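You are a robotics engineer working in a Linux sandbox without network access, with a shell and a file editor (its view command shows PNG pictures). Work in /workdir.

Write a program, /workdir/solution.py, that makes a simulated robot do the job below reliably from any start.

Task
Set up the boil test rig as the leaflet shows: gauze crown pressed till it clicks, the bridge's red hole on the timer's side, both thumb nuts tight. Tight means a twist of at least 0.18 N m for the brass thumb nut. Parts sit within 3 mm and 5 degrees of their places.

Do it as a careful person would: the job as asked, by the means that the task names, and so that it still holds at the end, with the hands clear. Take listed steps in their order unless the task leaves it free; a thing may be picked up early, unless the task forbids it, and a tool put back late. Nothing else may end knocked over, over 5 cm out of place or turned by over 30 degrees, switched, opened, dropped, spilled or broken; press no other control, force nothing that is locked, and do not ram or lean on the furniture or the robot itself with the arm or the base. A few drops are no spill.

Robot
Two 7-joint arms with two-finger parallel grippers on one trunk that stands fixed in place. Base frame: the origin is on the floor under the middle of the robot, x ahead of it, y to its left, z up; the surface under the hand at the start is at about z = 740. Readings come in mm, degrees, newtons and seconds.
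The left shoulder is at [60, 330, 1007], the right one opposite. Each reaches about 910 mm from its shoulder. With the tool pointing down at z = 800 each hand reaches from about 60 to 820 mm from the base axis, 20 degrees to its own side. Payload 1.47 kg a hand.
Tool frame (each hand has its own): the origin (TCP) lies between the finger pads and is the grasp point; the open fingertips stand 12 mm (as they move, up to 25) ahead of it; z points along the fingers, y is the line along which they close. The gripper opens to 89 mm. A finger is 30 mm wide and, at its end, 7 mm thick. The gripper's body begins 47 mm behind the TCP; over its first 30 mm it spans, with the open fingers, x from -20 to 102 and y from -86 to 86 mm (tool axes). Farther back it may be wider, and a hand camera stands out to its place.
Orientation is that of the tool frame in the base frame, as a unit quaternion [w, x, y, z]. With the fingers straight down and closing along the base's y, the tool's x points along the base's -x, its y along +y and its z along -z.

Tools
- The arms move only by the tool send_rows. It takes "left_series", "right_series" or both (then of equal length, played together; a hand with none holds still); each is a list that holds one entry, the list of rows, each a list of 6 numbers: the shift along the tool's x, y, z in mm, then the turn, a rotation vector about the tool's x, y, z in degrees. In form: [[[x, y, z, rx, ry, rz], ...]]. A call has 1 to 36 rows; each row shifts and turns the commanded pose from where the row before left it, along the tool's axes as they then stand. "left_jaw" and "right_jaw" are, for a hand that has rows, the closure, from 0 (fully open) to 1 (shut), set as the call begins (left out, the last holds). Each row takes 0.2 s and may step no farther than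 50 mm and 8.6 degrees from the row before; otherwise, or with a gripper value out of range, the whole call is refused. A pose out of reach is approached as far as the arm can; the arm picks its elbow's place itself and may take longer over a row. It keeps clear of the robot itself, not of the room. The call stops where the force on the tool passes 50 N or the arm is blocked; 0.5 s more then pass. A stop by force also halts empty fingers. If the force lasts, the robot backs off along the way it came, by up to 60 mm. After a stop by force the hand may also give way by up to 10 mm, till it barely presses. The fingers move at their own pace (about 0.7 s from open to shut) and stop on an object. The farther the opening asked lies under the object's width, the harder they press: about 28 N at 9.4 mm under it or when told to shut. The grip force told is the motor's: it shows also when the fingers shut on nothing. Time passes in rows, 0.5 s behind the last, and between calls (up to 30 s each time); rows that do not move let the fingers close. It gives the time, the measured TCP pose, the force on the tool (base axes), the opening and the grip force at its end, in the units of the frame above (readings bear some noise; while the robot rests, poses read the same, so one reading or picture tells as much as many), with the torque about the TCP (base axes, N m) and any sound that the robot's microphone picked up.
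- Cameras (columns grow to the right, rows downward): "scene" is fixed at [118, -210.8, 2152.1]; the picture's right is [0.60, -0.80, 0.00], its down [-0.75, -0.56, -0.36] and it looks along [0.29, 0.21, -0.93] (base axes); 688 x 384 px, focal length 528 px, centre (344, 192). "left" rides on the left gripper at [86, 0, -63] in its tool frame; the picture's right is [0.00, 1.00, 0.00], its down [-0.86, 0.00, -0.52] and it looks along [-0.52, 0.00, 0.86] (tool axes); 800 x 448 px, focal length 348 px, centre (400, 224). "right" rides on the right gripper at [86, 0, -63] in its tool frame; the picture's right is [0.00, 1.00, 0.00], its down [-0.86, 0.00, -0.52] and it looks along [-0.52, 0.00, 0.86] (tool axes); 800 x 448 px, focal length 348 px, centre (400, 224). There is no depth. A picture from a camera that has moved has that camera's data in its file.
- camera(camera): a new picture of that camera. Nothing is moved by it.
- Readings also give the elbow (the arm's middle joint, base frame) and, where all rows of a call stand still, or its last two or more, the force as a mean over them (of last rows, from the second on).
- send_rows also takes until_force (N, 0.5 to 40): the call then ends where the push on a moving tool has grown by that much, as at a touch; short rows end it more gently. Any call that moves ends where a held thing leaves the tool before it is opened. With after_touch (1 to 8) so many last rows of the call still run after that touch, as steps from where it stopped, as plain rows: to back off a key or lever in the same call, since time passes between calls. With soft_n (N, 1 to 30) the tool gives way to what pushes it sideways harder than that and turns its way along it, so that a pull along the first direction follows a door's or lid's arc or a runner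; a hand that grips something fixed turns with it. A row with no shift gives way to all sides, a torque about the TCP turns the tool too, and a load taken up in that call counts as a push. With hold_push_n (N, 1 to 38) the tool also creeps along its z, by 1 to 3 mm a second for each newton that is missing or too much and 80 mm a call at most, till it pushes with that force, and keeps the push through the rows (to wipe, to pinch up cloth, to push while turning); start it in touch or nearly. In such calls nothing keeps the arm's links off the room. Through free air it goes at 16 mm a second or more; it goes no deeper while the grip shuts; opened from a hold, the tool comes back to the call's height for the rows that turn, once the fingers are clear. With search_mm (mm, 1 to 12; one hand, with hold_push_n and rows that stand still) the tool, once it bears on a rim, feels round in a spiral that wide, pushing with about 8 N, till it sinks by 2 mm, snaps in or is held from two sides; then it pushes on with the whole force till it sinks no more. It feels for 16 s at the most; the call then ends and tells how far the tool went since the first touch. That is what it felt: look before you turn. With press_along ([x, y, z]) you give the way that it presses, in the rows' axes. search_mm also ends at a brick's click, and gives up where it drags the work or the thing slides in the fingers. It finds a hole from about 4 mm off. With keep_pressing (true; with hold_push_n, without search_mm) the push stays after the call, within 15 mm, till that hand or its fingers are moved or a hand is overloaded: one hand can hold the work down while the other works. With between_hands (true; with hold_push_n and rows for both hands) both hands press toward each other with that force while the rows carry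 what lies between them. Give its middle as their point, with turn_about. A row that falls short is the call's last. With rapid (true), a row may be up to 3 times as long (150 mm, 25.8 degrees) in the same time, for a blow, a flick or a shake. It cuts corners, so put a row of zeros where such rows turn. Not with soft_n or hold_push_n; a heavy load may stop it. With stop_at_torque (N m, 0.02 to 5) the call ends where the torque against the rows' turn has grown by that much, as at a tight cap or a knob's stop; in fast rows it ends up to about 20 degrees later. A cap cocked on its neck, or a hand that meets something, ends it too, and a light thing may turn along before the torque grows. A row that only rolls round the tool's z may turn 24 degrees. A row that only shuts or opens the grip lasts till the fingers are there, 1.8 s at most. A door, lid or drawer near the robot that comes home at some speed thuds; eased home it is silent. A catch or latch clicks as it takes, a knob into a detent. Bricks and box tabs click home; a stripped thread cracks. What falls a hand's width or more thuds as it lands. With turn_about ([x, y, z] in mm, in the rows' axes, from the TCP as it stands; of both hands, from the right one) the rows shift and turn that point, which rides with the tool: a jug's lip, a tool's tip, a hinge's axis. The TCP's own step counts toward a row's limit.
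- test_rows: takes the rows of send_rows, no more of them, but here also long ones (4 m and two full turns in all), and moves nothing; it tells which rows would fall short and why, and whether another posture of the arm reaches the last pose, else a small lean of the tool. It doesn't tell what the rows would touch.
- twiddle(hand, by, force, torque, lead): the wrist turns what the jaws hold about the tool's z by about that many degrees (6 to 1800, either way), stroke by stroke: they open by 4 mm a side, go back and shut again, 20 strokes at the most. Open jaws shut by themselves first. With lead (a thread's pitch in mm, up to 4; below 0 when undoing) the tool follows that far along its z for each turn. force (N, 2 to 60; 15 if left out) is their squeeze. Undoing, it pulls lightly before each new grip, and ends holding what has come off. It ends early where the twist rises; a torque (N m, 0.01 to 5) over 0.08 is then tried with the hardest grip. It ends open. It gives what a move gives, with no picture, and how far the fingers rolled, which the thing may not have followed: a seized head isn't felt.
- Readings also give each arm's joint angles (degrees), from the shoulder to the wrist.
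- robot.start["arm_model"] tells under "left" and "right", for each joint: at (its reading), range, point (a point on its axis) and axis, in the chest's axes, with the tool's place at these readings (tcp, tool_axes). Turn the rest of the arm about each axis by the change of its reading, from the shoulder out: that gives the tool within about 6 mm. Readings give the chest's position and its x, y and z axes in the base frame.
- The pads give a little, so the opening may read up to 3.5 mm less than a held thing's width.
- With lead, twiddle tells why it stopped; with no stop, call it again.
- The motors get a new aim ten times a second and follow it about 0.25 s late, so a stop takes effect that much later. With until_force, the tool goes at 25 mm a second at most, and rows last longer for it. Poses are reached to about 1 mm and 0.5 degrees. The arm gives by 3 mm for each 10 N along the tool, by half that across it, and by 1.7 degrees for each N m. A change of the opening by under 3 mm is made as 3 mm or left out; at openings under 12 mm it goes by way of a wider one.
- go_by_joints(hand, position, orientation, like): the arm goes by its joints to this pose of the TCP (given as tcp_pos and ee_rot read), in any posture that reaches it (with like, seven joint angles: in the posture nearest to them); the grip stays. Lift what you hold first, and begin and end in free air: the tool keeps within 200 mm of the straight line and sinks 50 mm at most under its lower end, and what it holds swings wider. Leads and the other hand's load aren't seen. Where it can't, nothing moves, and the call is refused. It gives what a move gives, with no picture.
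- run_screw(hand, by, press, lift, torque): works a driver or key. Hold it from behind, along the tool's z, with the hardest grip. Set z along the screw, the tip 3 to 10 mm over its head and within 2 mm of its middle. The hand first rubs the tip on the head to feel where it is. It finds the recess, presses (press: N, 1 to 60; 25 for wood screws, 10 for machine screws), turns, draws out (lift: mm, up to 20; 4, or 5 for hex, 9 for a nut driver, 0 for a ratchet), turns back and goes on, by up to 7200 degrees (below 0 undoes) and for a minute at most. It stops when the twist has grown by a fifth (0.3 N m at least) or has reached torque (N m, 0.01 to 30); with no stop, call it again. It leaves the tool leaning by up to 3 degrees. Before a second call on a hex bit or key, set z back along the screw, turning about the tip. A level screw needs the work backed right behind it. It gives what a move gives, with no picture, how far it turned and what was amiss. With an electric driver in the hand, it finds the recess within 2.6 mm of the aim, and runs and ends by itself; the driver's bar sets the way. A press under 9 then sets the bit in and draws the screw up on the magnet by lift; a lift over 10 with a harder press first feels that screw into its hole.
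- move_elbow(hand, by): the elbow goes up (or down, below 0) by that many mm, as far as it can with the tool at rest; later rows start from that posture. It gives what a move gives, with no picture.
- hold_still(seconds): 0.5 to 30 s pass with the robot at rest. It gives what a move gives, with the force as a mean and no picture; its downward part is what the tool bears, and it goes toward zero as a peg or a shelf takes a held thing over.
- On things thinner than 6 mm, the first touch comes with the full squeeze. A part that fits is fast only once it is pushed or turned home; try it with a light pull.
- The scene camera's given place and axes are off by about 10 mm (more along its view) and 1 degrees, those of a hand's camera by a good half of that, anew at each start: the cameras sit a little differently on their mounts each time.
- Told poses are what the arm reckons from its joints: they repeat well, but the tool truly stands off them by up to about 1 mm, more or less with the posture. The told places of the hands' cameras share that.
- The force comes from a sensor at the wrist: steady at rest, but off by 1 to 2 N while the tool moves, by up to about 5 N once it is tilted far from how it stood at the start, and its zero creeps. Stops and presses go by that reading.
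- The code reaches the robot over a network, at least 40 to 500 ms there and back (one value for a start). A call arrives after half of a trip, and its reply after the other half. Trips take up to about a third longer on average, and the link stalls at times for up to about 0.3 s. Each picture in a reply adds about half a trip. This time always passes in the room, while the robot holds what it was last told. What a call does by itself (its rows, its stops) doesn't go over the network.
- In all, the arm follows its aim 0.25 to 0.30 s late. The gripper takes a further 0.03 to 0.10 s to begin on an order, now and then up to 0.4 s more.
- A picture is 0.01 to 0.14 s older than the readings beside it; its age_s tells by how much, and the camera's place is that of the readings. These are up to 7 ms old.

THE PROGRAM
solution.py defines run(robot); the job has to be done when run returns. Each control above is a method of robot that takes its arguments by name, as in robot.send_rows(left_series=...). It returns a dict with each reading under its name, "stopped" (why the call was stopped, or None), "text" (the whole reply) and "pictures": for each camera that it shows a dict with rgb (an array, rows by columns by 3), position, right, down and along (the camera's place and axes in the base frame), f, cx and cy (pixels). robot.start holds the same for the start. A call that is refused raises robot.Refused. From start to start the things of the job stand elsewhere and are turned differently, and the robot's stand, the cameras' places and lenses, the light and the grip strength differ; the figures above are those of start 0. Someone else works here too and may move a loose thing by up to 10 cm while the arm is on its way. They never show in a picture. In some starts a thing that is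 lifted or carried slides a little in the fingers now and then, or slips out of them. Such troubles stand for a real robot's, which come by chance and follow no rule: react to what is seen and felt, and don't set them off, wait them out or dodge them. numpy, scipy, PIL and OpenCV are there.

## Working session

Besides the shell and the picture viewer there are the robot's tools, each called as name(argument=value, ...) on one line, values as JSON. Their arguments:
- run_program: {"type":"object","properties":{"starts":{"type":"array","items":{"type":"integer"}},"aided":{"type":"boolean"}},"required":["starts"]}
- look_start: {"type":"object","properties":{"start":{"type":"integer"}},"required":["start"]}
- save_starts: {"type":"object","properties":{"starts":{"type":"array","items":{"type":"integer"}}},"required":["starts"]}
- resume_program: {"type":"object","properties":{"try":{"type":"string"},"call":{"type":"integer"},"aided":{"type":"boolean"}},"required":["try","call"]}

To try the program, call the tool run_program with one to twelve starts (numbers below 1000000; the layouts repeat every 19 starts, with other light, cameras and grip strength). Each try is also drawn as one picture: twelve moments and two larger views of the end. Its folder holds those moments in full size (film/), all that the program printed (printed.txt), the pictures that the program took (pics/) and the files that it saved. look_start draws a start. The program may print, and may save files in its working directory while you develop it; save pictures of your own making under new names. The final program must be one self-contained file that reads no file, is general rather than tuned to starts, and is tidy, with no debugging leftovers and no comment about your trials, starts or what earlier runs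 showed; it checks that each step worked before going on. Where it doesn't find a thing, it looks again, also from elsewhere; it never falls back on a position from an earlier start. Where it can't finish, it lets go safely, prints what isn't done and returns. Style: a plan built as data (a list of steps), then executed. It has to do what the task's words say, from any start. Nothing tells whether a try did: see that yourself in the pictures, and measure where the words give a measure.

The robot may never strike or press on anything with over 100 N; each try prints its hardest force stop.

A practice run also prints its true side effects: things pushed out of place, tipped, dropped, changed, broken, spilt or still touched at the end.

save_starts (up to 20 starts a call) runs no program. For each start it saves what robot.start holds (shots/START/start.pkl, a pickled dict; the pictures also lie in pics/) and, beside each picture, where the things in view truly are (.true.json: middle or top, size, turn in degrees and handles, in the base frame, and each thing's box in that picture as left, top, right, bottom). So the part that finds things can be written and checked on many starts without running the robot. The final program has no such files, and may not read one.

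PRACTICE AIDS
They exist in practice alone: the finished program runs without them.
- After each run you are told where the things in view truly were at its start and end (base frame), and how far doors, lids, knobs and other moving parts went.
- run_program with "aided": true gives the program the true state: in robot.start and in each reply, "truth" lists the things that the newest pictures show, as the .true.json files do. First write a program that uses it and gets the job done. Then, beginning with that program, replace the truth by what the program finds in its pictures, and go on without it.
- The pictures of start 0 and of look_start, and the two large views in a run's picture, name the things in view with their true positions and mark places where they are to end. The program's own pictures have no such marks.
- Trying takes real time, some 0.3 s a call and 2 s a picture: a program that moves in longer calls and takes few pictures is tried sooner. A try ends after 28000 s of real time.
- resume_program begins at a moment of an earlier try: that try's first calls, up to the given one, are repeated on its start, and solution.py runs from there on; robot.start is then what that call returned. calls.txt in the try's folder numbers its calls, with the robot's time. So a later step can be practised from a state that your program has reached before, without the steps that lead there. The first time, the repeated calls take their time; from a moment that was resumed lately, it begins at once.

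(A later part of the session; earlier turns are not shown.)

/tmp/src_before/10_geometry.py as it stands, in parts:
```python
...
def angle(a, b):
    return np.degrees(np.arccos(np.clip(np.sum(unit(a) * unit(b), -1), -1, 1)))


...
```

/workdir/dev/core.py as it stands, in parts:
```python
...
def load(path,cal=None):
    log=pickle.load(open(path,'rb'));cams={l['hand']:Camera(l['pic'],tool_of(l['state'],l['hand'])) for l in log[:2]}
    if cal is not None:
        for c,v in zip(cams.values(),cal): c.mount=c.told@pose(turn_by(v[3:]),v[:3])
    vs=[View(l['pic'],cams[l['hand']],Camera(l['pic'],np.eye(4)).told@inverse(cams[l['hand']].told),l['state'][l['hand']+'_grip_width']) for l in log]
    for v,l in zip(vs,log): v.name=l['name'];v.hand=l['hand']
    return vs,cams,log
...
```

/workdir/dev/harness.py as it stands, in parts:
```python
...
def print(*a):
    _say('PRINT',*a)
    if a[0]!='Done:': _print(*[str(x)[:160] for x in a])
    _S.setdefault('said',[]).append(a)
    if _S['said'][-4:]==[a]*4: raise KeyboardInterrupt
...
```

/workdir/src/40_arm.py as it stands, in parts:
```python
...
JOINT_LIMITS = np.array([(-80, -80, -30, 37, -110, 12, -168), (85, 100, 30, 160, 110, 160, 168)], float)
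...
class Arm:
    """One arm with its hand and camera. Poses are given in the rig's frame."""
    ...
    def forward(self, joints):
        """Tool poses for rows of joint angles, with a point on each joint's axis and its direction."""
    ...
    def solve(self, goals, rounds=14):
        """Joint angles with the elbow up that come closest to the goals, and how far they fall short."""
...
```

run_program(starts=[76,77,78,79,80,81,83,85,88,91,92,94], aided=true)

```text
start 76: the program ran to its end; ended at 1059 s after 326 calls; force stops 0; side effects: none; picture: runs/031_start76/film.png
truly, at the start (base frame, mm): cream heat pad middle [424.0, 417.0, 755.0], turned -118.0 degrees; blue burner cup middle [419.0, 334.0, 756.0], turned -12.0 degrees; black felt wick middle [503.0, 410.0, 763.0], turned -173.0 degrees; tall mesh pot stand middle [616.0, 389.0, 784.0], turned 75.0 degrees; tapered test pot middle [479.0, -173.0, 781.0], turned -105.0 degrees; vented test pot lid middle [448.0, -296.0, 764.0], turned 43.0 degrees; half windscreen middle [776.0, 301.0, 791.0], turned 49.0 degrees; half windscreen middle [690.0, -162.0, 794.0], turned 70.0 degrees; square post middle [580.0, -205.0, 831.0], turned -90.0 degrees; square post middle [580.0, -275.0, 831.0], turned -90.0 degrees; thermometer bridge middle [535.0, 50.0, 757.0], turned -90.0 degrees; blue dial thermometer middle [612.0, -316.0, 769.0], turned 179.0 degrees; red dial thermometer middle [722.0, -290.0, 810.0], turned -90.0 degrees; yellow timer middle [480.0, -57.0, 761.0], turned -47.0 degrees; gauze crown middle [606.0, 293.0, 760.0], turned -123.0 degrees; brass thumb nut middle [480.0, 130.0, 759.0], turned 135.0 degrees
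truly, at the end (base frame, mm): cream heat pad middle [665.0, 50.0, 768.0], turned 81.0 degrees; blue burner cup middle [665.0, 50.0, 778.0], turned 65.0 degrees; black felt wick middle [664.0, 49.0, 784.0], turned 20.0 degrees; tall mesh pot stand middle [666.0, 50.0, 794.0], turned 90.0 degrees; tapered test pot middle [674.0, 49.0, 847.0], turned -90.0 degrees; vented test pot lid middle [667.0, 49.0, 882.0], turned -31.0 degrees; half windscreen middle [776.0, 301.0, 791.0], turned 49.0 degrees; half windscreen middle [690.0, -162.0, 794.0], turned 70.0 degrees; square post middle [580.0, -205.0, 831.0], turned -90.0 degrees; square post middle [580.0, -275.0, 831.0], turned -90.0 degrees; thermometer bridge middle [535.0, 50.0, 757.0], turned -90.0 degrees; blue dial thermometer middle [615.0, -316.0, 769.0], turned 179.0 degrees; red dial thermometer middle [722.0, -290.0, 810.0], turned -90.0 degrees; yellow timer middle [480.0, -57.0, 761.0], turned -47.0 degrees; gauze crown middle [665.0, 50.0, 790.0], turned -114.0 degrees; brass thumb nut middle [480.0, 130.0, 759.0], turned 135.0 degrees
far windscreen in the groove: the right hand did not get where it was sent
far windscreen in the groove: the right hand did not get where it was sent
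far windscreen in the groove: the right hand did not get where it was sent
far windscreen in the groove: the right hand did not get where it was sent
calls 326 sim 1059 real 2630 cpu 415

start 77: the program ran to its end; ended at 2333 s after 688 calls; force stops 0; side effects: none; picture: runs/031_start77/film.png
truly, at the start (base frame, mm): cream heat pad middle [378.0, 224.0, 756.0], turned 140.0 degrees; blue burner cup middle [412.0, 487.0, 758.0], turned 38.0 degrees; black felt wick middle [498.0, 487.0, 760.0], turned 149.0 degrees; tall mesh pot stand middle [530.0, 400.0, 784.0], turned -90.0 degrees; tapered test pot middle [364.0, -84.0, 776.0], turned 163.0 degrees; vented test pot lid middle [433.0, -200.0, 764.0], turned -90.0 degrees; half windscreen middle [690.0, 368.0, 791.0], turned -18.0 degrees; half windscreen middle [758.0, -133.0, 768.0], turned -106.0 degrees; square post middle [530.0, -155.0, 831.0], turned -90.0 degrees; square post middle [530.0, -225.0, 831.0], turned -90.0 degrees; thermometer bridge middle [485.0, 100.0, 757.0], turned -90.0 degrees; blue dial thermometer middle [571.0, -191.0, 769.0], turned 104.0 degrees; red dial thermometer middle [579.0, -245.0, 755.0], turned -15.0 degrees; yellow timer middle [412.0, -271.0, 761.0], turned -108.0 degrees; gauze crown middle [483.0, 286.0, 760.0], turned 121.0 degrees; brass thumb nut middle [438.0, 364.0, 759.0], turned -150.0 degrees
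truly, at the end (base frame, mm): cream heat pad middle [615.0, 100.0, 768.0], turned 15.0 degrees; blue burner cup middle [615.0, 101.0, 778.0], turned -92.0 degrees; tall mesh pot stand middle [615.0, 101.0, 794.0], turned -90.0 degrees; tapered test pot middle [622.0, 101.0, 847.0], turned -89.0 degrees; vented test pot lid middle [615.0, 100.0, 882.0], turned 129.0 degrees; half windscreen middle [648.0, 100.0, 804.0], turned -90.0 degrees; half windscreen middle [583.0, 100.0, 804.0], turned 91.0 degrees; square post middle [615.0, 195.0, 841.0], turned -92.0 degrees; square post middle [615.0, 5.0, 841.0], turned -92.0 degrees; thermometer bridge middle [615.0, 100.0, 907.0], turned -90.0 degrees; blue dial thermometer middle [615.0, 99.0, 883.0], turned -150.0 degrees; red dial thermometer middle [615.0, 53.0, 872.0], turned 99.0 degrees; yellow timer middle [563.0, 10.0, 771.0], turned -90.0 degrees; gauze crown middle [615.0, 101.0, 790.0], turned 123.0 degrees; brass thumb nut middle [615.0, 5.0, 919.0], turned -65.0 degrees; brass thumb nut middle [615.0, 195.0, 919.0], turned 58.0 degrees
wick in the cup: stopped in row 15 (left hand): the held thing left the tool; the commanded pose is now the measured one
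calls 688 sim 2333 real 4569 cpu 675

start 78: the program ran to its end; ended at 2339 s after 634 calls; force stops 0; side effects: none; picture: runs/031_start78/film.png
truly, at the start (base frame, mm): cream heat pad middle [483.0, 185.0, 758.0], turned -90.0 degrees; blue burner cup middle [483.0, 273.0, 760.0], turned -90.0 degrees; black felt wick middle [447.0, 392.0, 758.0], turned 130.0 degrees; tall mesh pot stand middle [598.0, 328.0, 784.0], turned -77.0 degrees; tapered test pot middle [471.0, -191.0, 781.0], turned -76.0 degrees; vented test pot lid middle [471.0, -334.0, 764.0], turned -112.0 degrees; half windscreen middle [793.0, 304.0, 789.0], turned 48.0 degrees; half windscreen middle [708.0, -210.0, 794.0], turned 17.0 degrees; square post middle [580.0, -255.0, 831.0], turned -90.0 degrees; square post middle [580.0, -325.0, 831.0], turned -90.0 degrees; thermometer bridge middle [535.0, 0.0, 757.0], turned -90.0 degrees; blue dial thermometer middle [669.0, -301.0, 769.0], turned -86.0 degrees; red dial thermometer middle [721.0, -340.0, 810.0], turned -90.0 degrees; yellow timer middle [632.0, -374.0, 761.0], turned 2.0 degrees; gauze crown middle [599.0, 169.0, 760.0], turned 1.0 degrees; brass thumb nut middle [424.0, 72.0, 750.0], turned 51.0 degrees
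truly, at the end (base frame, mm): cream heat pad middle [665.0, 0.0, 768.0], turned -164.0 degrees; tall mesh pot stand middle [666.0, 0.0, 794.0], turned 90.0 degrees; tapered test pot middle [673.0, 0.0, 847.0], turned -90.0 degrees; vented test pot lid middle [665.0, 0.0, 882.0], turned 157.0 degrees; half windscreen middle [633.0, 0.0, 804.0], turned 90.0 degrees; half windscreen middle [698.0, 0.0, 804.0], turned -91.0 degrees; square post middle [666.0, 95.0, 841.0], turned -1.0 degrees; square post middle [665.0, -94.0, 841.0], turned -91.0 degrees; thermometer bridge middle [667.0, 0.0, 907.0], turned -90.0 degrees; blue dial thermometer middle [667.0, 0.0, 883.0], turned 26.0 degrees; red dial thermometer middle [667.0, -47.0, 872.0], turned 28.0 degrees; yellow timer middle [613.0, -90.0, 771.0], turned -90.0 degrees; brass thumb nut middle [665.0, -94.0, 919.0], turned -21.0 degrees; brass thumb nut middle [666.0, 95.0, 919.0], turned 15.0 degrees
timer in its frame: stopped in row 25 (right hand): the held thing left the tool; the commanded pose is now the measured one
calls 634 sim 2339 real 4489 cpu 583

start 79: the program ran to its end; ended at 2108 s after 622 calls; force stops 0; side effects: none; picture: runs/031_start79/film.png
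truly, at the start (base frame, mm): cream heat pad middle [447.0, 84.0, 758.0], turned -25.0 degrees; blue burner cup middle [573.0, 329.0, 760.0], turned -83.0 degrees; black felt wick middle [655.0, 317.0, 763.0], turned -8.0 degrees; tall mesh pot stand middle [584.0, 148.0, 784.0], turned 146.0 degrees; tapered test pot middle [515.0, -243.0, 781.0], turned -176.0 degrees; vented test pot lid middle [440.0, -380.0, 764.0], turned -64.0 degrees; half windscreen middle [746.0, 129.0, 791.0], turned 173.0 degrees; half windscreen middle [730.0, -305.0, 791.0], turned -25.0 degrees; square post middle [580.0, -305.0, 831.0], turned -90.0 degrees; square post middle [580.0, -375.0, 831.0], turned -90.0 degrees; thermometer bridge middle [535.0, -50.0, 757.0], turned -90.0 degrees; blue dial thermometer middle [671.0, -420.0, 769.0], turned 78.0 degrees; red dial thermometer middle [722.0, -390.0, 810.0], turned -90.0 degrees; yellow timer middle [470.0, -98.0, 761.0], turned 141.0 degrees; gauze crown middle [483.0, 186.0, 760.0], turned -19.0 degrees; brass thumb nut middle [448.0, 16.0, 759.0], turned 6.0 degrees
truly, at the end (base frame, mm): cream heat pad middle [666.0, -50.0, 768.0], turned -124.0 degrees; blue burner cup middle [666.0, -51.0, 778.0], turned -32.0 degrees; tall mesh pot stand middle [666.0, -50.0, 794.0], turned -90.0 degrees; tapered test pot middle [674.0, -49.0, 847.0], turned -89.0 degrees; vented test pot lid middle [666.0, -49.0, 882.0], turned 163.0 degrees; half windscreen middle [634.0, -49.0, 804.0], turned 90.0 degrees; half windscreen middle [697.0, -49.0, 804.0], turned -89.0 degrees; square post middle [665.0, -144.0, 841.0], turned -92.0 degrees; square post middle [665.0, 46.0, 841.0], turned 179.0 degrees; thermometer bridge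 middle [666.0, -49.0, 907.0], turned -90.0 degrees; blue dial thermometer middle [665.0, -49.0, 883.0], turned 131.0 degrees; red dial thermometer middle [665.0, -96.0, 872.0], turned -26.0 degrees; yellow timer middle [612.0, -139.0, 771.0], turned -90.0 degrees; gauze crown middle [666.0, -51.0, 790.0], turned -158.0 degrees; brass thumb nut middle [665.0, 46.0, 919.0], turned -26.0 degrees; brass thumb nut middle [665.0, -144.0, 919.0], turned 10.0 degrees
lid on the pot: the lid does not show where it was
calls 622 sim 2108 real 4387 cpu 600

start 80: the program ran to its end; ended at 2007 s after 572 calls; force stops 0; side effects: none; picture: runs/031_start80/film.png
truly, at the start (base frame, mm): cream heat pad middle [465.0, 63.0, 758.0], turned 150.0 degrees; blue burner cup middle [419.0, 184.0, 756.0], turned 164.0 degrees; black felt wick middle [480.0, 301.0, 756.0], turned -167.0 degrees; tall mesh pot stand middle [639.0, 302.0, 779.0], turned -38.0 degrees; tapered test pot middle [449.0, -276.0, 781.0], turned -155.0 degrees; vented test pot lid middle [450.0, -422.0, 764.0], turned -67.0 degrees; half windscreen middle [709.0, 143.0, 794.0], turned 154.0 degrees; half windscreen middle [679.0, -336.0, 794.0], turned 65.0 degrees; square post middle [580.0, -355.0, 831.0], turned -90.0 degrees; square post middle [580.0, -425.0, 831.0], turned -90.0 degrees; thermometer bridge middle [535.0, -100.0, 757.0], turned -90.0 degrees; blue dial thermometer middle [656.0, -440.0, 799.0], turned -90.0 degrees; red dial thermometer middle [722.0, -440.0, 810.0], turned -90.0 degrees; yellow timer middle [550.0, -490.0, 756.0], turned -180.0 degrees; gauze crown middle [583.0, 155.0, 760.0], turned 67.0 degrees; brass thumb nut middle [470.0, -55.0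, 759.0], turned -90.0 degrees
truly, at the end (base frame, mm): cream heat pad middle [665.0, -100.0, 768.0], turned -167.0 degrees; tall mesh pot stand middle [665.0, -99.0, 794.0], turned -90.0 degrees; tapered test pot middle [673.0, -99.0, 847.0], turned -90.0 degrees; vented test pot lid middle [665.0, -99.0, 882.0], turned 83.0 degrees; half windscreen middle [633.0, -100.0, 804.0], turned 90.0 degrees; half windscreen middle [698.0, -99.0, 804.0], turned -90.0 degrees; square post middle [665.0, -194.0, 841.0], turned -91.0 degrees; square post middle [665.0, -5.0, 841.0], turned 179.0 degrees; thermometer bridge middle [666.0, -100.0, 907.0], turned -90.0 degrees; blue dial thermometer middle [665.0, -100.0, 883.0], turned -150.0 degrees; red dial thermometer middle [665.0, -147.0, 872.0], turned -15.0 degrees; yellow timer middle [612.0, -190.0, 771.0], turned -90.0 degrees; gauze crown middle [664.0, -101.0, 790.0], turned -55.0 degrees; brass thumb nut middle [665.0, -5.0, 919.0], turned 87.0 degrees; brass thumb nut middle [665.0, -194.0, 919.0], turned -58.0 degrees
calls 572 sim 2006 real 4157 cpu 534

start 81: the program ran to its end; ended at 2227 s after 635 calls; force stops 0; side effects: none; picture: runs/031_start81/film.png
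truly, at the start (base frame, mm): cream heat pad middle [329.0, 39.0, 756.0], turned 84.0 degrees; blue burner cup middle [376.0, 207.0, 760.0], turned -113.0 degrees; black felt wick middle [528.0, 121.0, 763.0], turned -112.0 degrees; tall mesh pot stand middle [513.0, 202.0, 784.0], turned -7.0 degrees; tapered test pot middle [358.0, -279.0, 781.0], turned 102.0 degrees; vented test pot lid middle [360.0, -381.0, 764.0], turned -72.0 degrees; half windscreen middle [645.0, 137.0, 790.0], turned -126.0 degrees; half windscreen middle [646.0, -330.0, 794.0], turned 119.0 degrees; square post middle [480.0, -355.0, 831.0], turned -90.0 degrees; square post middle [480.0, -425.0, 831.0], turned -90.0 degrees; thermometer bridge middle [435.0, -100.0, 757.0], turned -90.0 degrees; blue dial thermometer middle [508.0, -499.0, 757.0], turned -135.0 degrees; red dial thermometer middle [622.0, -440.0, 810.0], turned -90.0 degrees; yellow timer middle [473.0, -492.0, 757.0], turned -52.0 degrees; gauze crown middle [508.0, 298.0, 755.0], turned 90.0 degrees; brass thumb nut middle [404.0, 128.0, 759.0], turned -61.0 degrees
truly, at the end (base frame, mm): cream heat pad middle [566.0, -99.0, 768.0], turned 43.0 degrees; tall mesh pot stand middle [565.0, -99.0, 794.0], turned 90.0 degrees; tapered test pot middle [573.0, -100.0, 847.0], turned -90.0 degrees; vented test pot lid middle [564.0, -100.0, 882.0], turned 22.0 degrees; half windscreen middle [533.0, -100.0, 804.0], turned 90.0 degrees; half windscreen middle [597.0, -100.0, 804.0], turned -90.0 degrees; square post middle [565.0, -195.0, 841.0], turned -91.0 degrees; square post middle [565.0, -5.0, 841.0], turned -2.0 degrees; thermometer bridge middle [565.0, -100.0, 907.0], turned -90.0 degrees; blue dial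 thermometer middle [565.0, -100.0, 883.0], turned 23.0 degrees; red dial thermometer middle [565.0, -147.0, 872.0], turned 0.0 degrees; yellow timer middle [439.0, -528.0, 749.0], turned 82.0 degrees; brass thumb nut middle [565.0, -5.0, 919.0], turned 29.0 degrees; brass thumb nut middle [565.0, -195.0, 919.0], turned -70.0 degrees; cork sanding block middle [815.0, -670.0, 756.0], turned -67.0 degrees; boil test project board middle [495.0, -100.0, 771.0], turned -90.0 degrees
timer in its frame: stopped in row 9 (right hand): the held thing left the tool; the commanded pose is now the measured one
timer in its frame: no hand can get at the timer
timer in its frame: no hand can get at the timer
timer in its frame: no hand can get at the timer
timer in its frame: no hand can get at the timer
calls 635 sim 2227 real 4546 cpu 675

start 83: the program ran to its end; ended at 2006 s after 587 calls; force stops 0; side effects: none; picture: runs/031_start83/film.png
truly, at the start (base frame, mm): cream heat pad middle [447.0, 237.0, 758.0], turned -103.0 degrees; blue burner cup middle [614.0, 308.0, 760.0], turned -115.0 degrees; black felt wick middle [491.0, 322.0, 763.0], turned 176.0 degrees; tall mesh pot stand middle [530.0, 250.0, 784.0], turned -90.0 degrees; tapered test pot middle [417.0, -229.0, 781.0], turned -81.0 degrees; vented test pot lid middle [433.0, -411.0, 764.0], turned -74.0 degrees; half windscreen middle [674.0, 174.0, 794.0], turned -76.0 degrees; half windscreen middle [640.0, -278.0, 794.0], turned -56.0 degrees; square post middle [530.0, -305.0, 831.0], turned -90.0 degrees; square post middle [530.0, -375.0, 831.0], turned -90.0 degrees; thermometer bridge middle [485.0, -50.0, 757.0], turned -90.0 degrees; blue dial thermometer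 middle [606.0, -390.0, 799.0], turned -90.0 degrees; red dial thermometer middle [700.0, -433.0, 754.0], turned -68.0 degrees; yellow timer middle [516.0, -265.0, 761.0], turned -163.0 degrees; gauze crown middle [558.0, 128.0, 760.0], turned -177.0 degrees; brass thumb nut middle [447.0, 146.0, 759.0], turned -108.0 degrees
truly, at the end (base frame, mm): cream heat pad middle [615.0, -49.0, 768.0], turned 127.0 degrees; tall mesh pot stand middle [616.0, -50.0, 794.0], turned 90.0 degrees; tapered test pot middle [623.0, -50.0, 847.0], turned -91.0 degrees; vented test pot lid middle [615.0, -50.0, 882.0], turned -144.0 degrees; half windscreen middle [583.0, -50.0, 804.0], turned 90.0 degrees; half windscreen middle [647.0, -50.0, 804.0], turned -90.0 degrees; square post middle [615.0, -145.0, 841.0], turned -91.0 degrees; square post middle [615.0, 45.0, 841.0], turned 179.0 degrees; thermometer bridge middle [616.0, -50.0, 907.0], turned -90.0 degrees; blue dial thermometer middle [616.0, -50.0, 883.0], turned -158.0 degrees; red dial thermometer middle [616.0, -97.0, 872.0], turned 103.0 degrees; yellow timer middle [563.0, -139.0, 771.0], turned -90.0 degrees; gauze crown middle [615.0, -49.0, 790.0], turned 154.0 degrees; brass thumb nut middle [615.0, 45.0, 919.0], turned 14.0 degrees; brass thumb nut middle [615.0, -145.0, 919.0], turned -164.0 degrees
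right thumb nut tight: the nut does not get tight
calls 587 sim 2006 real 4234 cpu 565

start 85: the program ran to its end; ended at 2457 s after 722 calls; force stops 0; side effects: none; picture: runs/031_start85/film.png
truly, at the start (base frame, mm): cream heat pad middle [363.0, 89.0, 758.0], turned -137.0 degrees; blue burner cup middle [383.0, 173.0, 760.0], turned -90.0 degrees; black felt wick middle [358.0, 300.0, 757.0], turned -72.0 degrees; tall mesh pot stand middle [500.0, 219.0, 784.0], turned -40.0 degrees; tapered test pot middle [370.0, -501.0, 776.0], turned -97.0 degrees; vented test pot lid middle [399.0, -395.0, 764.0], turned -94.0 degrees; half windscreen middle [605.0, 150.0, 794.0], turned -90.0 degrees; half windscreen middle [605.0, -320.0, 794.0], turned -90.0 degrees; square post middle [480.0, -355.0, 831.0], turned -90.0 degrees; square post middle [480.0, -425.0, 831.0], turned -90.0 degrees; thermometer bridge middle [435.0, -100.0, 757.0], turned -90.0 degrees; blue dial thermometer middle [553.0, -415.0, 769.0], turned -92.0 degrees; red dial thermometer middle [622.0, -440.0, 810.0], turned -90.0 degrees; yellow timer middle [477.0, -296.0, 761.0], turned 49.0 degrees; gauze crown middle [474.0, 104.0, 760.0], turned 134.0 degrees; brass thumb nut middle [369.0, -3.0, 759.0], turned -15.0 degrees
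truly, at the end (base frame, mm): tall mesh pot stand middle [566.0, -100.0, 794.0], turned 90.0 degrees; tapered test pot middle [572.0, -100.0, 847.0], turned -90.0 degrees; vented test pot lid middle [565.0, -100.0, 882.0], turned -94.0 degrees; half windscreen middle [533.0, -100.0, 804.0], turned 91.0 degrees; half windscreen middle [597.0, -100.0, 804.0], turned -90.0 degrees; square post middle [565.0, -195.0, 841.0], turned -92.0 degrees; square post middle [565.0, -5.0, 841.0], turned -2.0 degrees; thermometer bridge middle [565.0, -99.0, 907.0], turned -90.0 degrees; blue dial thermometer middle [565.0, -98.0, 883.0], turned -31.0 degrees; red dial thermometer middle [566.0, -147.0, 872.0], turned -16.0 degrees; yellow timer middle [513.0, -190.0, 771.0], turned -90.0 degrees; brass thumb nut middle [565.0, -5.0, 919.0], turned 128.0 degrees; brass thumb nut middle [565.0, -195.0, 919.0], turned 76.0 degrees
near windscreen in the groove: stopped in row 7 (left hand): the held thing left the tool; the commanded pose is now the measured one
right thumb nut tight: stopped in row 8 (right hand): the held thing left the tool; the commanded pose is now the measured one
timer in its frame: stopped in row 17 (left hand): the held thing left the tool; the commanded pose is now the measured one
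calls 722 sim 2456 real 4760 cpu 734

start 88: the program ran to its end; ended at 2273 s after 655 calls; force stops 0; side effects: none; picture: runs/031_start88/film.png
truly, at the start (base frame, mm): cream heat pad middle [443.0, 52.0, 758.0], turned -114.0 degrees; blue burner cup middle [459.0, 222.0, 760.0], turned 120.0 degrees; black felt wick middle [541.0, 274.0, 763.0], turned 98.0 degrees; tall mesh pot stand middle [580.0, 200.0, 784.0], turned -90.0 degrees; tapered test pot middle [477.0, -278.0, 781.0], turned 127.0 degrees; vented test pot lid middle [495.0, -442.0, 764.0], turned -104.0 degrees; half windscreen middle [779.0, 164.0, 790.0], turned 10.0 degrees; half windscreen middle [697.0, -295.0, 794.0], turned 176.0 degrees; square post middle [580.0, -355.0, 831.0], turned -90.0 degrees; square post middle [580.0, -425.0, 831.0], turned -90.0 degrees; thermometer bridge middle [539.0, -77.0, 757.0], turned 77.0 degrees; blue dial thermometer middle [598.0, -467.0, 769.0], turned 156.0 degrees; red dial thermometer middle [722.0, -440.0, 810.0], turned -90.0 degrees; yellow timer middle [590.0, -285.0, 761.0], turned -90.0 degrees; gauze crown middle [633.0, 77.0, 760.0], turned 2.0 degrees; brass thumb nut middle [448.0, -23.0, 759.0], turned -143.0 degrees
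truly, at the end (base frame, mm): tall mesh pot stand middle [665.0, -99.0, 794.0], turned 90.0 degrees; tapered test pot middle [673.0, -99.0, 847.0], turned -90.0 degrees; vented test pot lid middle [665.0, -99.0, 882.0], turned 49.0 degrees; half windscreen middle [633.0, -99.0, 804.0], turned 91.0 degrees; half windscreen middle [697.0, -99.0, 804.0], turned -90.0 degrees; square post middle [665.0, -195.0, 841.0], turned -91.0 degrees; square post middle [665.0, -4.0, 841.0], turned 179.0 degrees; thermometer bridge middle [666.0, -100.0, 907.0], turned -90.0 degrees; blue dial thermometer middle [666.0, -99.0, 883.0], turned 10.0 degrees; red dial thermometer middle [666.0, -147.0, 872.0], turned 0.0 degrees; yellow timer middle [612.0, -189.0, 771.0], turned -90.0 degrees; gauze crown middle [665.0, -100.0, 790.0], turned 27.0 degrees; brass thumb nut middle [665.0, -4.0, 919.0], turned 19.0 degrees; brass thumb nut middle [665.0, -195.0, 919.0], turned 112.0 degrees
near windscreen in the groove: the screen does not go into its seat
left post in its socket: the post does not show in its seat
calls 655 sim 2273 real 4520 cpu 601

start 91: the program ran to its end; ended at 2139 s after 625 calls; force stops 0; side effects: none; picture: runs/031_start91/film.png
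truly, at the start (base frame, mm): cream heat pad middle [325.0, 41.0, 755.0], turned -90.0 degrees; blue burner cup middle [341.0, -39.0, 760.0], turned 152.0 degrees; black felt wick middle [328.0, 195.0, 760.0], turned -171.0 degrees; tall mesh pot stand middle [469.0, 278.0, 784.0], turned -133.0 degrees; tapered test pot middle [412.0, -275.0, 781.0], turned -96.0 degrees; vented test pot lid middle [360.0, -436.0, 764.0], turned -104.0 degrees; half windscreen middle [650.0, 179.0, 790.0], turned -133.0 degrees; half windscreen middle [615.0, -281.0, 794.0], turned -164.0 degrees; square post middle [480.0, -355.0, 831.0], turned -90.0 degrees; square post middle [480.0, -425.0, 831.0], turned -90.0 degrees; thermometer bridge middle [442.0, -94.0, 757.0], turned -81.0 degrees; blue dial thermometer middle [556.0, -440.0, 799.0], turned -90.0 degrees; red dial thermometer middle [526.0, -360.0, 762.0], turned 52.0 degrees; yellow timer middle [501.0, -275.0, 761.0], turned -52.0 degrees; gauze crown middle [391.0, 123.0, 760.0], turned 1.0 degrees; brass thumb nut middle [547.0, 163.0, 759.0], turned 177.0 degrees
truly, at the end (base frame, mm): cream heat pad middle [566.0, -99.0, 768.0], turned -92.0 degrees; blue burner cup middle [566.0, -99.0, 778.0], turned -171.0 degrees; tall mesh pot stand middle [566.0, -99.0, 794.0], turned -90.0 degrees; tapered test pot middle [573.0, -99.0, 847.0], turned -90.0 degrees; vented test pot lid middle [566.0, -99.0, 882.0], turned 13.0 degrees; half windscreen middle [533.0, -100.0, 804.0], turned 90.0 degrees; half windscreen middle [598.0, -100.0, 804.0], turned -90.0 degrees; square post middle [566.0, -194.0, 841.0], turned -90.0 degrees; square post middle [565.0, -5.0, 841.0], turned -1.0 degrees; thermometer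 bridge middle [566.0, -100.0, 907.0], turned -90.0 degrees; blue dial thermometer middle [567.0, -100.0, 883.0], turned -134.0 degrees; red dial thermometer middle [566.0, -148.0, 872.0], turned -158.0 degrees; yellow timer middle [512.0, -189.0, 771.0], turned -90.0 degrees; gauze crown middle [566.0, -99.0, 790.0], turned -58.0 degrees; brass thumb nut middle [565.0, -5.0, 919.0], turned -121.0 degrees; brass thumb nut middle [566.0, -194.0, 919.0], turned -21.0 degrees
calls 625 sim 2139 real 4444 cpu 612

start 92: the program ran to its end; ended at 2251 s after 668 calls; force stops 0; side effects: none; picture: runs/031_start92/film.png
truly, at the start (base frame, mm): cream heat pad middle [405.0, 137.0, 758.0], turned -3.0 degrees; blue burner cup middle [359.0, 233.0, 760.0], turned -16.0 degrees; black felt wick middle [379.0, 344.0, 758.0], turned 64.0 degrees; tall mesh pot stand middle [508.0, 234.0, 784.0], turned 28.0 degrees; tapered test pot middle [391.0, -240.0, 781.0], turned -90.0 degrees; vented test pot lid middle [358.0, -417.0, 764.0], turned 0.0 degrees; half windscreen middle [624.0, 201.0, 794.0], turned 101.0 degrees; half windscreen middle [673.0, -257.0, 790.0], turned 1.0 degrees; square post middle [480.0, -305.0, 831.0], turned -90.0 degrees; square post middle [480.0, -375.0, 831.0], turned -90.0 degrees; thermometer bridge middle [435.0, -50.0, 757.0], turned -90.0 degrees; blue dial thermometer middle [535.0, -365.0, 769.0], turned -26.0 degrees; red dial thermometer middle [355.0, -329.0, 756.0], turned -129.0 degrees; yellow timer middle [364.0, -171.0, 761.0], turned -25.0 degrees; gauze crown middle [477.0, 140.0, 760.0], turned -90.0 degrees; brass thumb nut middle [317.0, 84.0, 747.0], turned 22.0 degrees
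truly, at the end (base frame, mm): tall mesh pot stand middle [566.0, -50.0, 794.0], turned -88.0 degrees; tapered test pot middle [573.0, -50.0, 847.0], turned -89.0 degrees; vented test pot lid middle [565.0, -50.0, 882.0], turned -23.0 degrees; half windscreen middle [533.0, -50.0, 804.0], turned 90.0 degrees; half windscreen middle [598.0, -49.0, 804.0], turned -90.0 degrees; square post middle [565.0, -145.0, 841.0], turned -91.0 degrees; thermometer bridge middle [566.0, -49.0, 907.0], turned -90.0 degrees; blue dial thermometer middle [566.0, -49.0, 883.0], turned -165.0 degrees; red dial thermometer middle [566.0, -95.0, 872.0], turned 161.0 degrees; yellow timer middle [513.0, -140.0, 771.0], turned -90.0 degrees; brass thumb nut middle [565.0, -145.0, 919.0], turned -140.0 degrees
calls 668 sim 2251 real 4618 cpu 669

start 94: the program ran to its end; ended at 2154 s after 651 calls; force stops 0; side effects: none; picture: runs/031_start94/film.png
truly, at the start (base frame, mm): cream heat pad middle [614.0, 258.0, 758.0], turned 80.0 degrees; blue burner cup middle [542.0, 446.0, 756.0], turned -121.0 degrees; black felt wick middle [420.0, 210.0, 763.0], turned -105.0 degrees; tall mesh pot stand middle [384.0, 411.0, 779.0], turned 151.0 degrees; tapered test pot middle [495.0, -123.0, 781.0], turned 86.0 degrees; vented test pot lid middle [449.0, -311.0, 764.0], turned 11.0 degrees; half windscreen middle [754.0, 288.0, 789.0], turned -165.0 degrees; half windscreen middle [669.0, -178.0, 794.0], turned -174.0 degrees; square post middle [530.0, -205.0, 831.0], turned -90.0 degrees; square post middle [530.0, -275.0, 831.0], turned -90.0 degrees; thermometer bridge middle [485.0, 50.0, 757.0], turned -90.0 degrees; blue dial thermometer middle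 [573.0, -369.0, 787.0], turned 8.0 degrees; red dial thermometer middle [671.0, -290.0, 810.0], turned -90.0 degrees; yellow timer middle [369.0, -55.0, 756.0], turned 161.0 degrees; gauze crown middle [369.0, 303.0, 755.0], turned 22.0 degrees; brass thumb nut middle [394.0, 133.0, 759.0], turned 38.0 degrees
truly, at the end (base frame, mm): cream heat pad middle [615.0, 50.0, 768.0], turned 33.0 degrees; tall mesh pot stand middle [616.0, 50.0, 794.0], turned -90.0 degrees; tapered test pot middle [624.0, 50.0, 847.0], turned -90.0 degrees; vented test pot lid middle [616.0, 50.0, 882.0], turned -75.0 degrees; half windscreen middle [584.0, 50.0, 804.0], turned 90.0 degrees; half windscreen middle [647.0, 50.0, 804.0], turned -90.0 degrees; square post middle [615.0, 145.0, 841.0], turned -1.0 degrees; square post middle [615.0, -45.0, 841.0], turned -91.0 degrees; thermometer bridge middle [616.0, 50.0, 907.0], turned -90.0 degrees; blue dial thermometer middle [615.0, 50.0, 883.0], turned 4.0 degrees; red dial thermometer middle [615.0, 3.0, 872.0], turned 46.0 degrees; yellow timer middle [563.0, -40.0, 771.0], turned -90.0 degrees; gauze crown middle [614.0, 50.0, 790.0], turned 112.0 degrees; brass thumb nut middle [615.0, 145.0, 919.0], turned -170.0 degrees; brass thumb nut middle [615.0, -45.0, 919.0], turned 159.0 degrees
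wick in the cup: the wick did not come up
calls 651 sim 2154 real 4447 cpu 598
```

```bash
cd /workdir; grep -n "CHECKPOINT 7" runs/031_start76/log.txt; sed -n '/CHECKPOINT 7/,$p' runs/031_start76/log.txt | cut -c1-420 | head -40
```

```text
174: 261 CHECKPOINT 7
 261 CHECKPOINT 7
 261 > do 'far windscreen' [836s/2264s]
 263 . r go_by_joints p [-52.1 -150.8 240.2] F [0.4 -0.1 -0.4] w 88.9 0.1
 269 < examine ([55.3 -223. -10. -0. 0. 160.1] 0.53) 0.63/619 0.40 0.34 0.32 0.37 0.29 0.63
 269 < locate 3views <screen [19.1 -209.9 33.3] t0>err[0.2 0.2 -0.1] t0/0
 269 > take Move(right screen c8.5 w3 p22 lean22/22 seat) [858s/2329s]
 271 . r until_force=8 p [23.1 -284.1 125.2] F [0.5 -0.4 0. ] w 16.6 0.1
 271 SWING FAILED goal [35.1 -282.6 126.1 -159.5 57.9 31. ] at [23.1 -284.1 125.2 -159.6 58.1 31. ] J [7.5 58.5 -12.3 41.2 24.4 98.2 39.3] want [2.8 60.2 0. 37. 15. 98.2 43. ] time: 869.3 | left_tcp_pos: [299.7, 538.7, 1051.6] | left_ee_rot: [0.001, -0.574, 0.819, 0.001] | left_contact_force: [-1.9, -0.9, -0.7] | left_ft_torque: [0.14, -0.26, -0.01] | left_grip_width: 88.9 | left_grasp_force: 0.0 | left_joint angles:
 271 PRINT far windscreen in the groove: the right hand did not get where it was sent
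 278 < examine ([55.4 -223.3 -10. -0. 0. 160.2] 0.50) 0.38/709 0.37 0.39 0.20 0.33 0.21 0.38
 278 < locate 3views <screen [19.1 -210.2 33.3] t0>err[0.2 -0.1 -0.1] t0/0
 278 > take Move(right screen c8.5 w3 p22 lean22/22 seat) [891s/2390s]
 281 . r go_by_joints p [35.1 -282.7 239.5] F [0.7 -0.4 -0.4] w 15.5 0.1
 283 . r until_force=8 p [23.5 -284.2 126.5] F [0.3 -0.3 -0.2] w 15.5 0.0
 283 SWING FAILED goal [35.1 -282.9 126.1 -159.6 57.8 31. ] at [23.5 -284.2 126.5 -160.1 57.5 31. ] J [3.2 58.4 -0.5 40.6 14.9 97.4 42.2] want [2.8 60.2 0. 37. 15. 98.2 42.9] time: 908.2 | left_tcp_pos: [299.8, 538.6, 1051.6] | left_ee_rot: [0.001, -0.574, 0.819, 0.001] | left_contact_force: [-2.1, -0.6, 0.1] | left_ft_torque: [0.08, -0.31, -0.02] | left_grip_width: 88.9 | left_grasp_force: 0.1 | left_joint angles: [
 283 PRINT far windscreen in the groove: the right hand did not get where it was sent
 290 < examine ([55.5 -223. -10. -0. 0. 160.2] 0.54) 0.37/709 0.59 0.26 0.24 0.23 0.21 0.59
 290 < locate 3views <screen [19.2 -210. 33.3] t0>err[0.3 0.2 -0.1] t0/0
 290 > take Move(right screen c8.5 w3 p22 lean22/22 seat) [929s/2449s]
 292 . r until_force=8 p [24.2 -284.8 126.1] F [0.2 -0.4 -0.1] w 15.8 0.0
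 292 SWING FAILED goal [35.3 -282.6 126.1 -159.6 57.8 31. ] at [24.2 -284.8 126.1 -159.5 57.8 30.8] J [1.7 58.1 2.7 41.3 12.8 96.6 43. ] want [2.8 60.2 0. 37. 14.9 98.2 42.9] time: 942.6 | left_tcp_pos: [299.7, 538.7, 1051.6] | left_ee_rot: [0.001, -0.574, 0.819, 0.001] | left_contact_force: [-1.1, -0.5, 0.0] | left_ft_torque: [0.08, -0.16, -0.02] | left_grip_width: 88.9 | left_grasp_force: 0.1 | left_joint angles: [
 292 PRINT far windscreen in the groove: the right hand did not get where it was sent
 292 > review [943s/2457s]
 296 . r go_by_joints p [-25.3 -273.7 239.9] F [0.3 -0.2 -0.1] w 88.9 0.1
 297 . r p [-25.3 -273.9 239.8] F [0.5 -0.2 -0.3] w 88.9 0.1
 318 . r go_by_joints p [-10.8 -159.4 240.3] F [0.7 -0.6 -0.4] w 88.9 0.0
 324 < examine ([55.1 -223. -10. -0. 0. 160.1] 0.52) 0.37/720 0.39 0.52 0.29 0.24 0.38 0.52
 324 < locate 3views <screen [18.9 -209.9 33.3] t0>err[-0. 0.2 -0.1] t0/0
 324 > take Move(right screen c8.4 w3 p22 lean22/22 seat) [1050s/2624s]
 326 . r until_force=8 p [22.6 -283.9 125.5] F [0.6 -0.4 -0.1] w 15.5 0.1
 326 SWING FAILED goal [34.9 -282.6 126.1 -159.5 57.9 31. ] at [22.6 -283.9 125.5 -159.6 57.5 30.9] J [7.5 58. -11.9 42.1 24.1 97.7 38.8] want [2.8 60.2 0. 37. 15. 98.2 43. ] time: 1059.0 | left_tcp_pos: [299.8, 538.0, 1050.2] | left_ee_rot: [0.001, -0.576, 0.818, 0.0] | left_contact_force: [-1.0, -0.5, 0.0] | left_ft_torque: [0.06, -0.15, -0.02] | left_grip_width: 88.9 | left_grasp_force: 0.0 | left_joint angles: [-
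 326 PRINT far windscreen in the groove: the right hand did not get where it was sent
```

```bash
cd /workdir; sed -n '/CHECKPOINT 16/,$p' runs/031_start81/log.txt | cut -c1-260 | head -50
```

```text
 559 CHECKPOINT 16
 559 > do 'timer in its f' [1966s/4101s]
 565 < examine ([-91.7 -391.4 -13.7 17.2 -5.5 35.9] 0.66) 0.55/345 0.74 0.42 0.57 0.26 0.25 0.74
 565 < locate 3views <timer [-91.7 -394.2 -5. ] t18>err[-1. -0.5 -0.4] t18/18
 565 > take Move(right timer c9.7 w30 p0 lean18/0 STAGE) [1982s/4167s]
 568 support 0.42/169 [-91.6 -391.3 -13.7]
 569 . r until_force=5 p [-92.2 -400.3 16.2] F [0.4 0. 0.3] w 42.0 0.0
 570 . r right_jaw=0.78 p [-92.1 -400.4 16.5] F [0.1 -0.1 0.9] w 30.0 27.1
 571 < inspect [-0. 0.7 31.5 -126.7 127.5 0.3] err[-0.1 -0.5 -0.4] t18/18 0.53/172 0.52 0.53 0.21 0.31 0.17 0.40
 572 . r until_force=12 p [-91.3 -400.5 47. ] F [0.3 0.2 0. ] w 30.0 27.7
 573 < inspect [-0. 0.7 31.5 -126.7 127.5 0.3] err[-0.3 -0.6 0.1] t18/18 0.49/172 0.51 0.51 0.29 0.28 0.16 0.51
 573 > lay right [-140. 210. 21. 127.3 127.3 0. ] 29.60 [2012s/4196s]
 574 . r p [-88.3 -394. 226.8] F [0.5 -0.4 0.8] w 19.2 0.1 heard: thud stopped in row 9 (right hand): the held thing left the tool; the commanded pose is now the measured one
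 574 SWING FAILED goal [-140. 210. 56. 127.3 127.3 0. ] at [-88.3 -394. 226.8 -147.8 71.4 11.3] J [-35.2 1.5 6.2 111.4 15.3 76.5 17.8] want [50.3 29.3 0. 102.8 0. 47.9 -39.6] time: 2017.7 | left_tcp_pos: [302.2, 540.6, 1050.2] | left_ee_rot: [-0.001, -0.571, 0
 574 PRINT timer in its frame: stopped in row 9 (right hand): the held thing left the tool; the commanded pose is now the measured one
 580 < examine ([-100.8 -385.8 12.6 -94.8 94.3 48.8] 0.14) 0.09/438 0.19 0.11 0.13 0.10 0.10 0.19
 592 < examine ([-126.1 -427.4 -3.4 -179.2 12.6 -0.5] 0.69) 0.80/383 0.79 0.79 0.79 0.46 0.80 0.80
 592 < locate 3views <timer [-126.1 -427.3 -12.5] t180>err[-0.4 0.4 0.1] t180/180
 592 PRINT timer in its frame: no hand can get at the timer
 598 < examine ([-125.8 -427.6 -3.5 -179.3 12.5 2. ] 0.61) 0.61/383 0.60 0.65 0.61 0.47 0.36 0.65
 598 < locate 3views <timer [-126. -427.6 -12.6] t179>err[-0.3 0.1 -0. ] t179/180
 598 PRINT timer in its frame: no hand can get at the timer
 598 > review [2093s/4396s]
 611 . r go_by_joints p [-264.3 -440. 288.8] F [0.4 0.1 0.4] w 88.7 0.1
 612 . r p [-265.1 -439.3 288.4] F [0.3 0. 0.5] w 88.7 0.0
 629 < examine ([-126. -427.4 -3.5 11.9 179.3 -0.4] 0.61) 0.63/351 0.21 0.21 0.20 0.19 0.14 0.63
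 629 < locate 3views <timer [-125.9 -427.5 -12.6] t180>err[-0.3 0.2 -0. ] t180/180
 629 PRINT timer in its frame: no hand can get at the timer
 635 < examine ([-126.6 -427.6 -4.5 -11.6 -179.6 0. ] 0.51) 0.51/331 0.52 0.34 0.27 0.32 0.21 0.51
 635 < locate 3views <timer [-126.6 -427.6 -13.6] t180>err[-1. 0.1 -1. ] t180/180
 635 PRINT timer in its frame: no hand can get at the timer
```

```bash
cd /workdir; grep -h "SWING FAILED" runs/02[5-9]*/log.txt runs/03*/log.txt | cut -c1-200 | head -30; cat > /tmp/j4.py <<'E'
exec(open('/workdir/dev/core.py').read())
import re
class Rb: start=pickle.load(open('shots/0/start.pkl','rb'))
JOINT_LIMITS[0,3]=15
rows=[]
for run in sorted(glob.glob('runs/03[01]*')+glob.glob('runs/028*')):
    recs=pickle.load(open(run+'/pics.pkl','rb'));ck=pickle.load(open(run+'/ck0.pkl','rb'))
    for h,d in zip(('right','left'),ck['arms']):
        a=Arm(Rb,h);a.__dict__.update({k:d[k] for k in('zero','pivots','axes','tip')});a.rig=np.eye(4)
        rs=[r for r in recs if r['hand']==h];T=np.array([r['rig']@r['tool'] for r in rs]);J,s=a.solve(T,30);p=a.forward(J)[1]
        for r,t,j,pv in zip(rs,T,J,p):
            if j[3]<43: rows.append((j[3],run[5:],r['n'],h[0],j.round(0),t[:3,3].round(0),round(angle(t[:3,2],-Z)),round(np.linalg.norm(t[:3,3]-a.pivots[1])),round(np.linalg.norm(pv[5]-pv[1]))))
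rows.sort(key=lambda r:r[0]);print(len(rows),np.histogram([r[0] for r in rows],np.arange(30,44))[0])
for r in rows[:12]+rows[12::12]: print('%.1f'%r[0],*r[1:])
E
python3 /tmp/j4.py | head -60
```

```text
 289 SWING FAILED goal [-57.6 11.6 198.6 113.7 -135.5 4. ] at [22.1 224.4 253.2 169.8 -55.4 6.3] J [10.9 37.4 11.9 58.2 -6.2 81. -15.1] want [36.1 49.7 0. 45.2 3.6 83.4 -64.2] time: 901.5 | left_tcp_p
 634 SWING FAILED goal [-60.3 -90. 60.1 0. 158. 0. ] at [-115.2 185.2 228.5 175.4 -28.5 -27. ] J [12.8 31.3 17.1 70. -2.8 96.2 10.6] want [47.5 57.6 0. 58.9 -21.1 50.2 -120.7] time: 2216.8 | left_tcp_
 393 SWING FAILED goal [-62.9 205.3 55.9 -100. -71.3 -5.5] at [-68.4 207.8 55. -99.9 -71. -4.9] J [42.4 72.5 -28.3 41.9 -5.1 117.6 91.2] want [32.1 72.2 0. 37. -26.8 121.8 99.8] time: 1656.1 | left_tc
 404 SWING FAILED goal [-62.7 205.6 55.8 -100.1 -71.4 -5.3] at [-68.5 208.1 55.2 -100.2 -71.6 -5.2] J [36.8 69.3 -12.5 43.4 -16.7 117.6 97.1] want [32. 72.2 0. 37. -26.7 121.7 99.8] time: 1710.2 | lef
 274 SWING FAILED goal [-153.7 -442.2 97.9 -156. 56.8 38.9] at [-202.7 -408.7 78.2 -164.6 -13.7 9.5] J [-34.6 0.1 0.2 137.8 8.4 56.8 -49.6] want [-32.9 18.8 0. 109.9 3.3 79.1 5.5] time: 1074.2 | left_
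 561 SWING FAILED goal [0. -92.9 217.6 124.2 124.2 -6.5] at [-152.7 -181.2 125.2 176.5 32.6 -8.3] J [1.6 -11.4 6.5 142. 0.8 54.6 -13.6] want [17.6 11.3 0. 100.6 -6.1 70. -70.4] time: 2144.4 | left_tcp
 671 SWING FAILED goal [0. -47. 309.4 155.9 90. 0. ] at [-0.3 -47.7 309.2 -155.7 -90.1 0.4] J [13.2 12.3 7.7 84.5 -1.5 83.5 -39.3] want [19.9 12.1 0. 84.7 0. 83.2 -40.2] time: 2617.4 | left_tcp_pos: [
 159 SWING FAILED goal [-135. 298.7 58.3 138. 79.7 -39.6] at [-135.3 298.1 57.9 138.2 79.7 -39.2] J [-10.2 19.5 -3.7 118.3 25.5 67.7 30.8] want [-13.8 19.7 0. 118. 24.4 67.6 31.7] time: 654.3 | left_t
 271 SWING FAILED goal [35.1 -282.6 126.1 -159.5 57.9 31. ] at [23.1 -284.1 125.2 -159.6 58.1 31. ] J [7.5 58.5 -12.3 41.2 24.4 98.2 39.3] want [2.8 60.2 0. 37. 15. 98.2 43. ] time: 869.3 | left_tcp_p
 283 SWING FAILED goal [35.1 -282.9 126.1 -159.6 57.8 31. ] at [23.5 -284.2 126.5 -160.1 57.5 31. ] J [3.2 58.4 -0.5 40.6 14.9 97.4 42.2] want [2.8 60.2 0. 37. 15. 98.2 42.9] time: 908.2 | left_tcp_po
 292 SWING FAILED goal [35.3 -282.6 126.1 -159.6 57.8 31. ] at [24.2 -284.8 126.1 -159.5 57.8 30.8] J [1.7 58.1 2.7 41.3 12.8 96.6 43. ] want [2.8 60.2 0. 37. 14.9 98.2 42.9] time: 942.6 | left_tcp_po
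 326 SWING FAILED goal [34.9 -282.6 126.1 -159.5 57.9 31. ] at [22.6 -283.9 125.5 -159.6 57.5 30.9] J [7.5 58. -11.9 42.1 24.1 97.7 38.8] want [2.8 60.2 0. 37. 15. 98.2 43. ] time: 1059.0 | left_tcp_p
 164 SWING FAILED goal [2.6 -0.7 86. -177. 23.3 12.4] at [5.5 65.7 130.4 172.6 -35.9 -14.7] J [9.1 33.8 7.6 81.5 -0.5 74.3 -7.4] want [22. 38.9 0. 80.3 1. 68.7 6.6] time: 558.9 | left_tcp_pos: [620.5,
 607 SWING FAILED goal [-57.7 -90. 60.9 0. 166. 0. ] at [-27.4 -265.9 200. -172.3 -35.1 -5.8] J [3.4 19. 1.6 94.3 4.4 63.5 -20. ] want [24.9 26.9 0. 110.1 -11.5 30.7 -145.8] time: 2244.2 | left_tcp_po
 574 SWING FAILED goal [-140. 210. 56. 127.3 127.3 0. ] at [-88.3 -394. 226.8 -147.8 71.4 11.3] J [-35.2 1.5 6.2 111.4 15.3 76.5 17.8] want [50.3 29.3 0. 102.8 0. 47.9 -39.6] time: 2017.7 | left_tcp_p
 321 SWING FAILED goal [-57.8 10.2 195.7 115.7 -137.9 -0. ] at [63.8 234.3 257.9 -141.4 -111.2 0.4] J [25.8 26.4 -9.6 73.4 4.4 80.7 92.7] want [43.1 28.9 0. 79.3 0. 71.8 -56.9] time: 1027.8 | left_tcp
 528 SWING FAILED goal [0. -92.9 217.6 124.2 124.2 -6.5] at [-136.1 -175.4 135.4 174.4 41.8 -7.5] J [2.5 -9.6 6.2 138.4 0.2 55.9 -18.5] want [17.6 11.2 0. 100.7 -6.1 70. -70.3] time: 1735.1 | left_tcp
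 678 SWING FAILED goal [-60.3 -90. 60.1 0. 158. 0. ] at [-83.4 133.7 222.5 -156.2 84.4 15.9] J [24.1 17.2 13.1 91. -4. 82.6 -18.9] want [53.5 42.5 0. 84.8 -26.5 42.4 -108.4] time: 2309.8 | left_tcp_po
116 [ 0  0  0  0  1  6 13 12 16 17 16 19 16]
34.2 028_start38 13 r [ 32.  56.   0.  34.   0.  90. 107.] [645.  37. 952.] 0 693 646
35.0 028_start48 21 r [  23.   65.    0.   35.    0.   80. -157.] [716. -50. 853.] 0 730 645
35.0 031_start78 11 r [28. 56.  0. 35.  0. 89. 19.] [668.  -2. 952.] 0 694 645
35.4 031_start76 17 r [32. 66.  0. 35.  0. 79. 22.] [665.  50. 842.] 0 733 645
35.4 031_start78 319 l [ 3. 63.  0. 35. -9. 79. 42.] [784. 325. 877.] 9 735 645
35.8 031_start79 46 l [ 32.  56.   0.  36.  -0.  89. -63.] [645. -38. 952.] 0 693 645
35.9 031_start79 44 l [  32.   55.    0.   36.    0.   89. -148.] [643. -40. 953.] 0 693 645
36.1 028_start38 7 r [  32.   55.    0.   36.   -0.   89. -148.] [646.  36. 952.] 0 693 645
36.1 028_start41 46 l [ 32.  55.   0.  36.  -0.  89. -62.] [643. -40. 952.] 0 693 645
36.2 028_start41 50 l [ 32.  55.   0.  36.   0.  88. 108.] [644. -40. 953.] 0 693 645
36.4 030_start48 312 l [ 31.  55.   0.  36.   6.  84. -49.] [657. -58. 966.] 8 713 644
36.5 028_start40 258 r [  36.   56.    0.   36.  -12.   79. -123.] [680.  57. 965.] 15 732 644
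36.5 031_start79 52 l [ 32.  65.   0.  37.   0.  79. 107.] [665. -50. 845.] 0 732 644
37.4 031_start79 54 l [32. 64.  0. 37. -0. 78. 22.] [665. -50. 845.] 0 732 644
38.2 030_start49 15 r [ 32.  65.   0.  38.  -0.  77. 107.] [666.  49. 837.] 0 735 643
39.0 030_start48 33 r [  -1.   48.    0.   39.    5.  102. -151.] [ 690. -323. 1001.] 10 630 642
39.5 028_start38 313 r [28. 54.  0. 39. -0. 84.  7.] [684.  -5. 955.] 3 705 642
40.5 028_start48 46 l [ 31.  53.   0.  41.   0.  86. -64.] [652. -22. 952.] 0 690 641
41.2 028_start41 52 l [ 32.  61.   0.  41.   0.  78. 107.] [660. -47. 857.] 0 724 641
41.8 030_start45 438 l [ 32.  70.   0.  42. -26. 120. 101.] [546. 156. 818.] 57 550 640
42.7 031_start77 363 l [28. 66.  0. 43. 11. 54.  9.] [737. -66. 832.] 20 804 639
```

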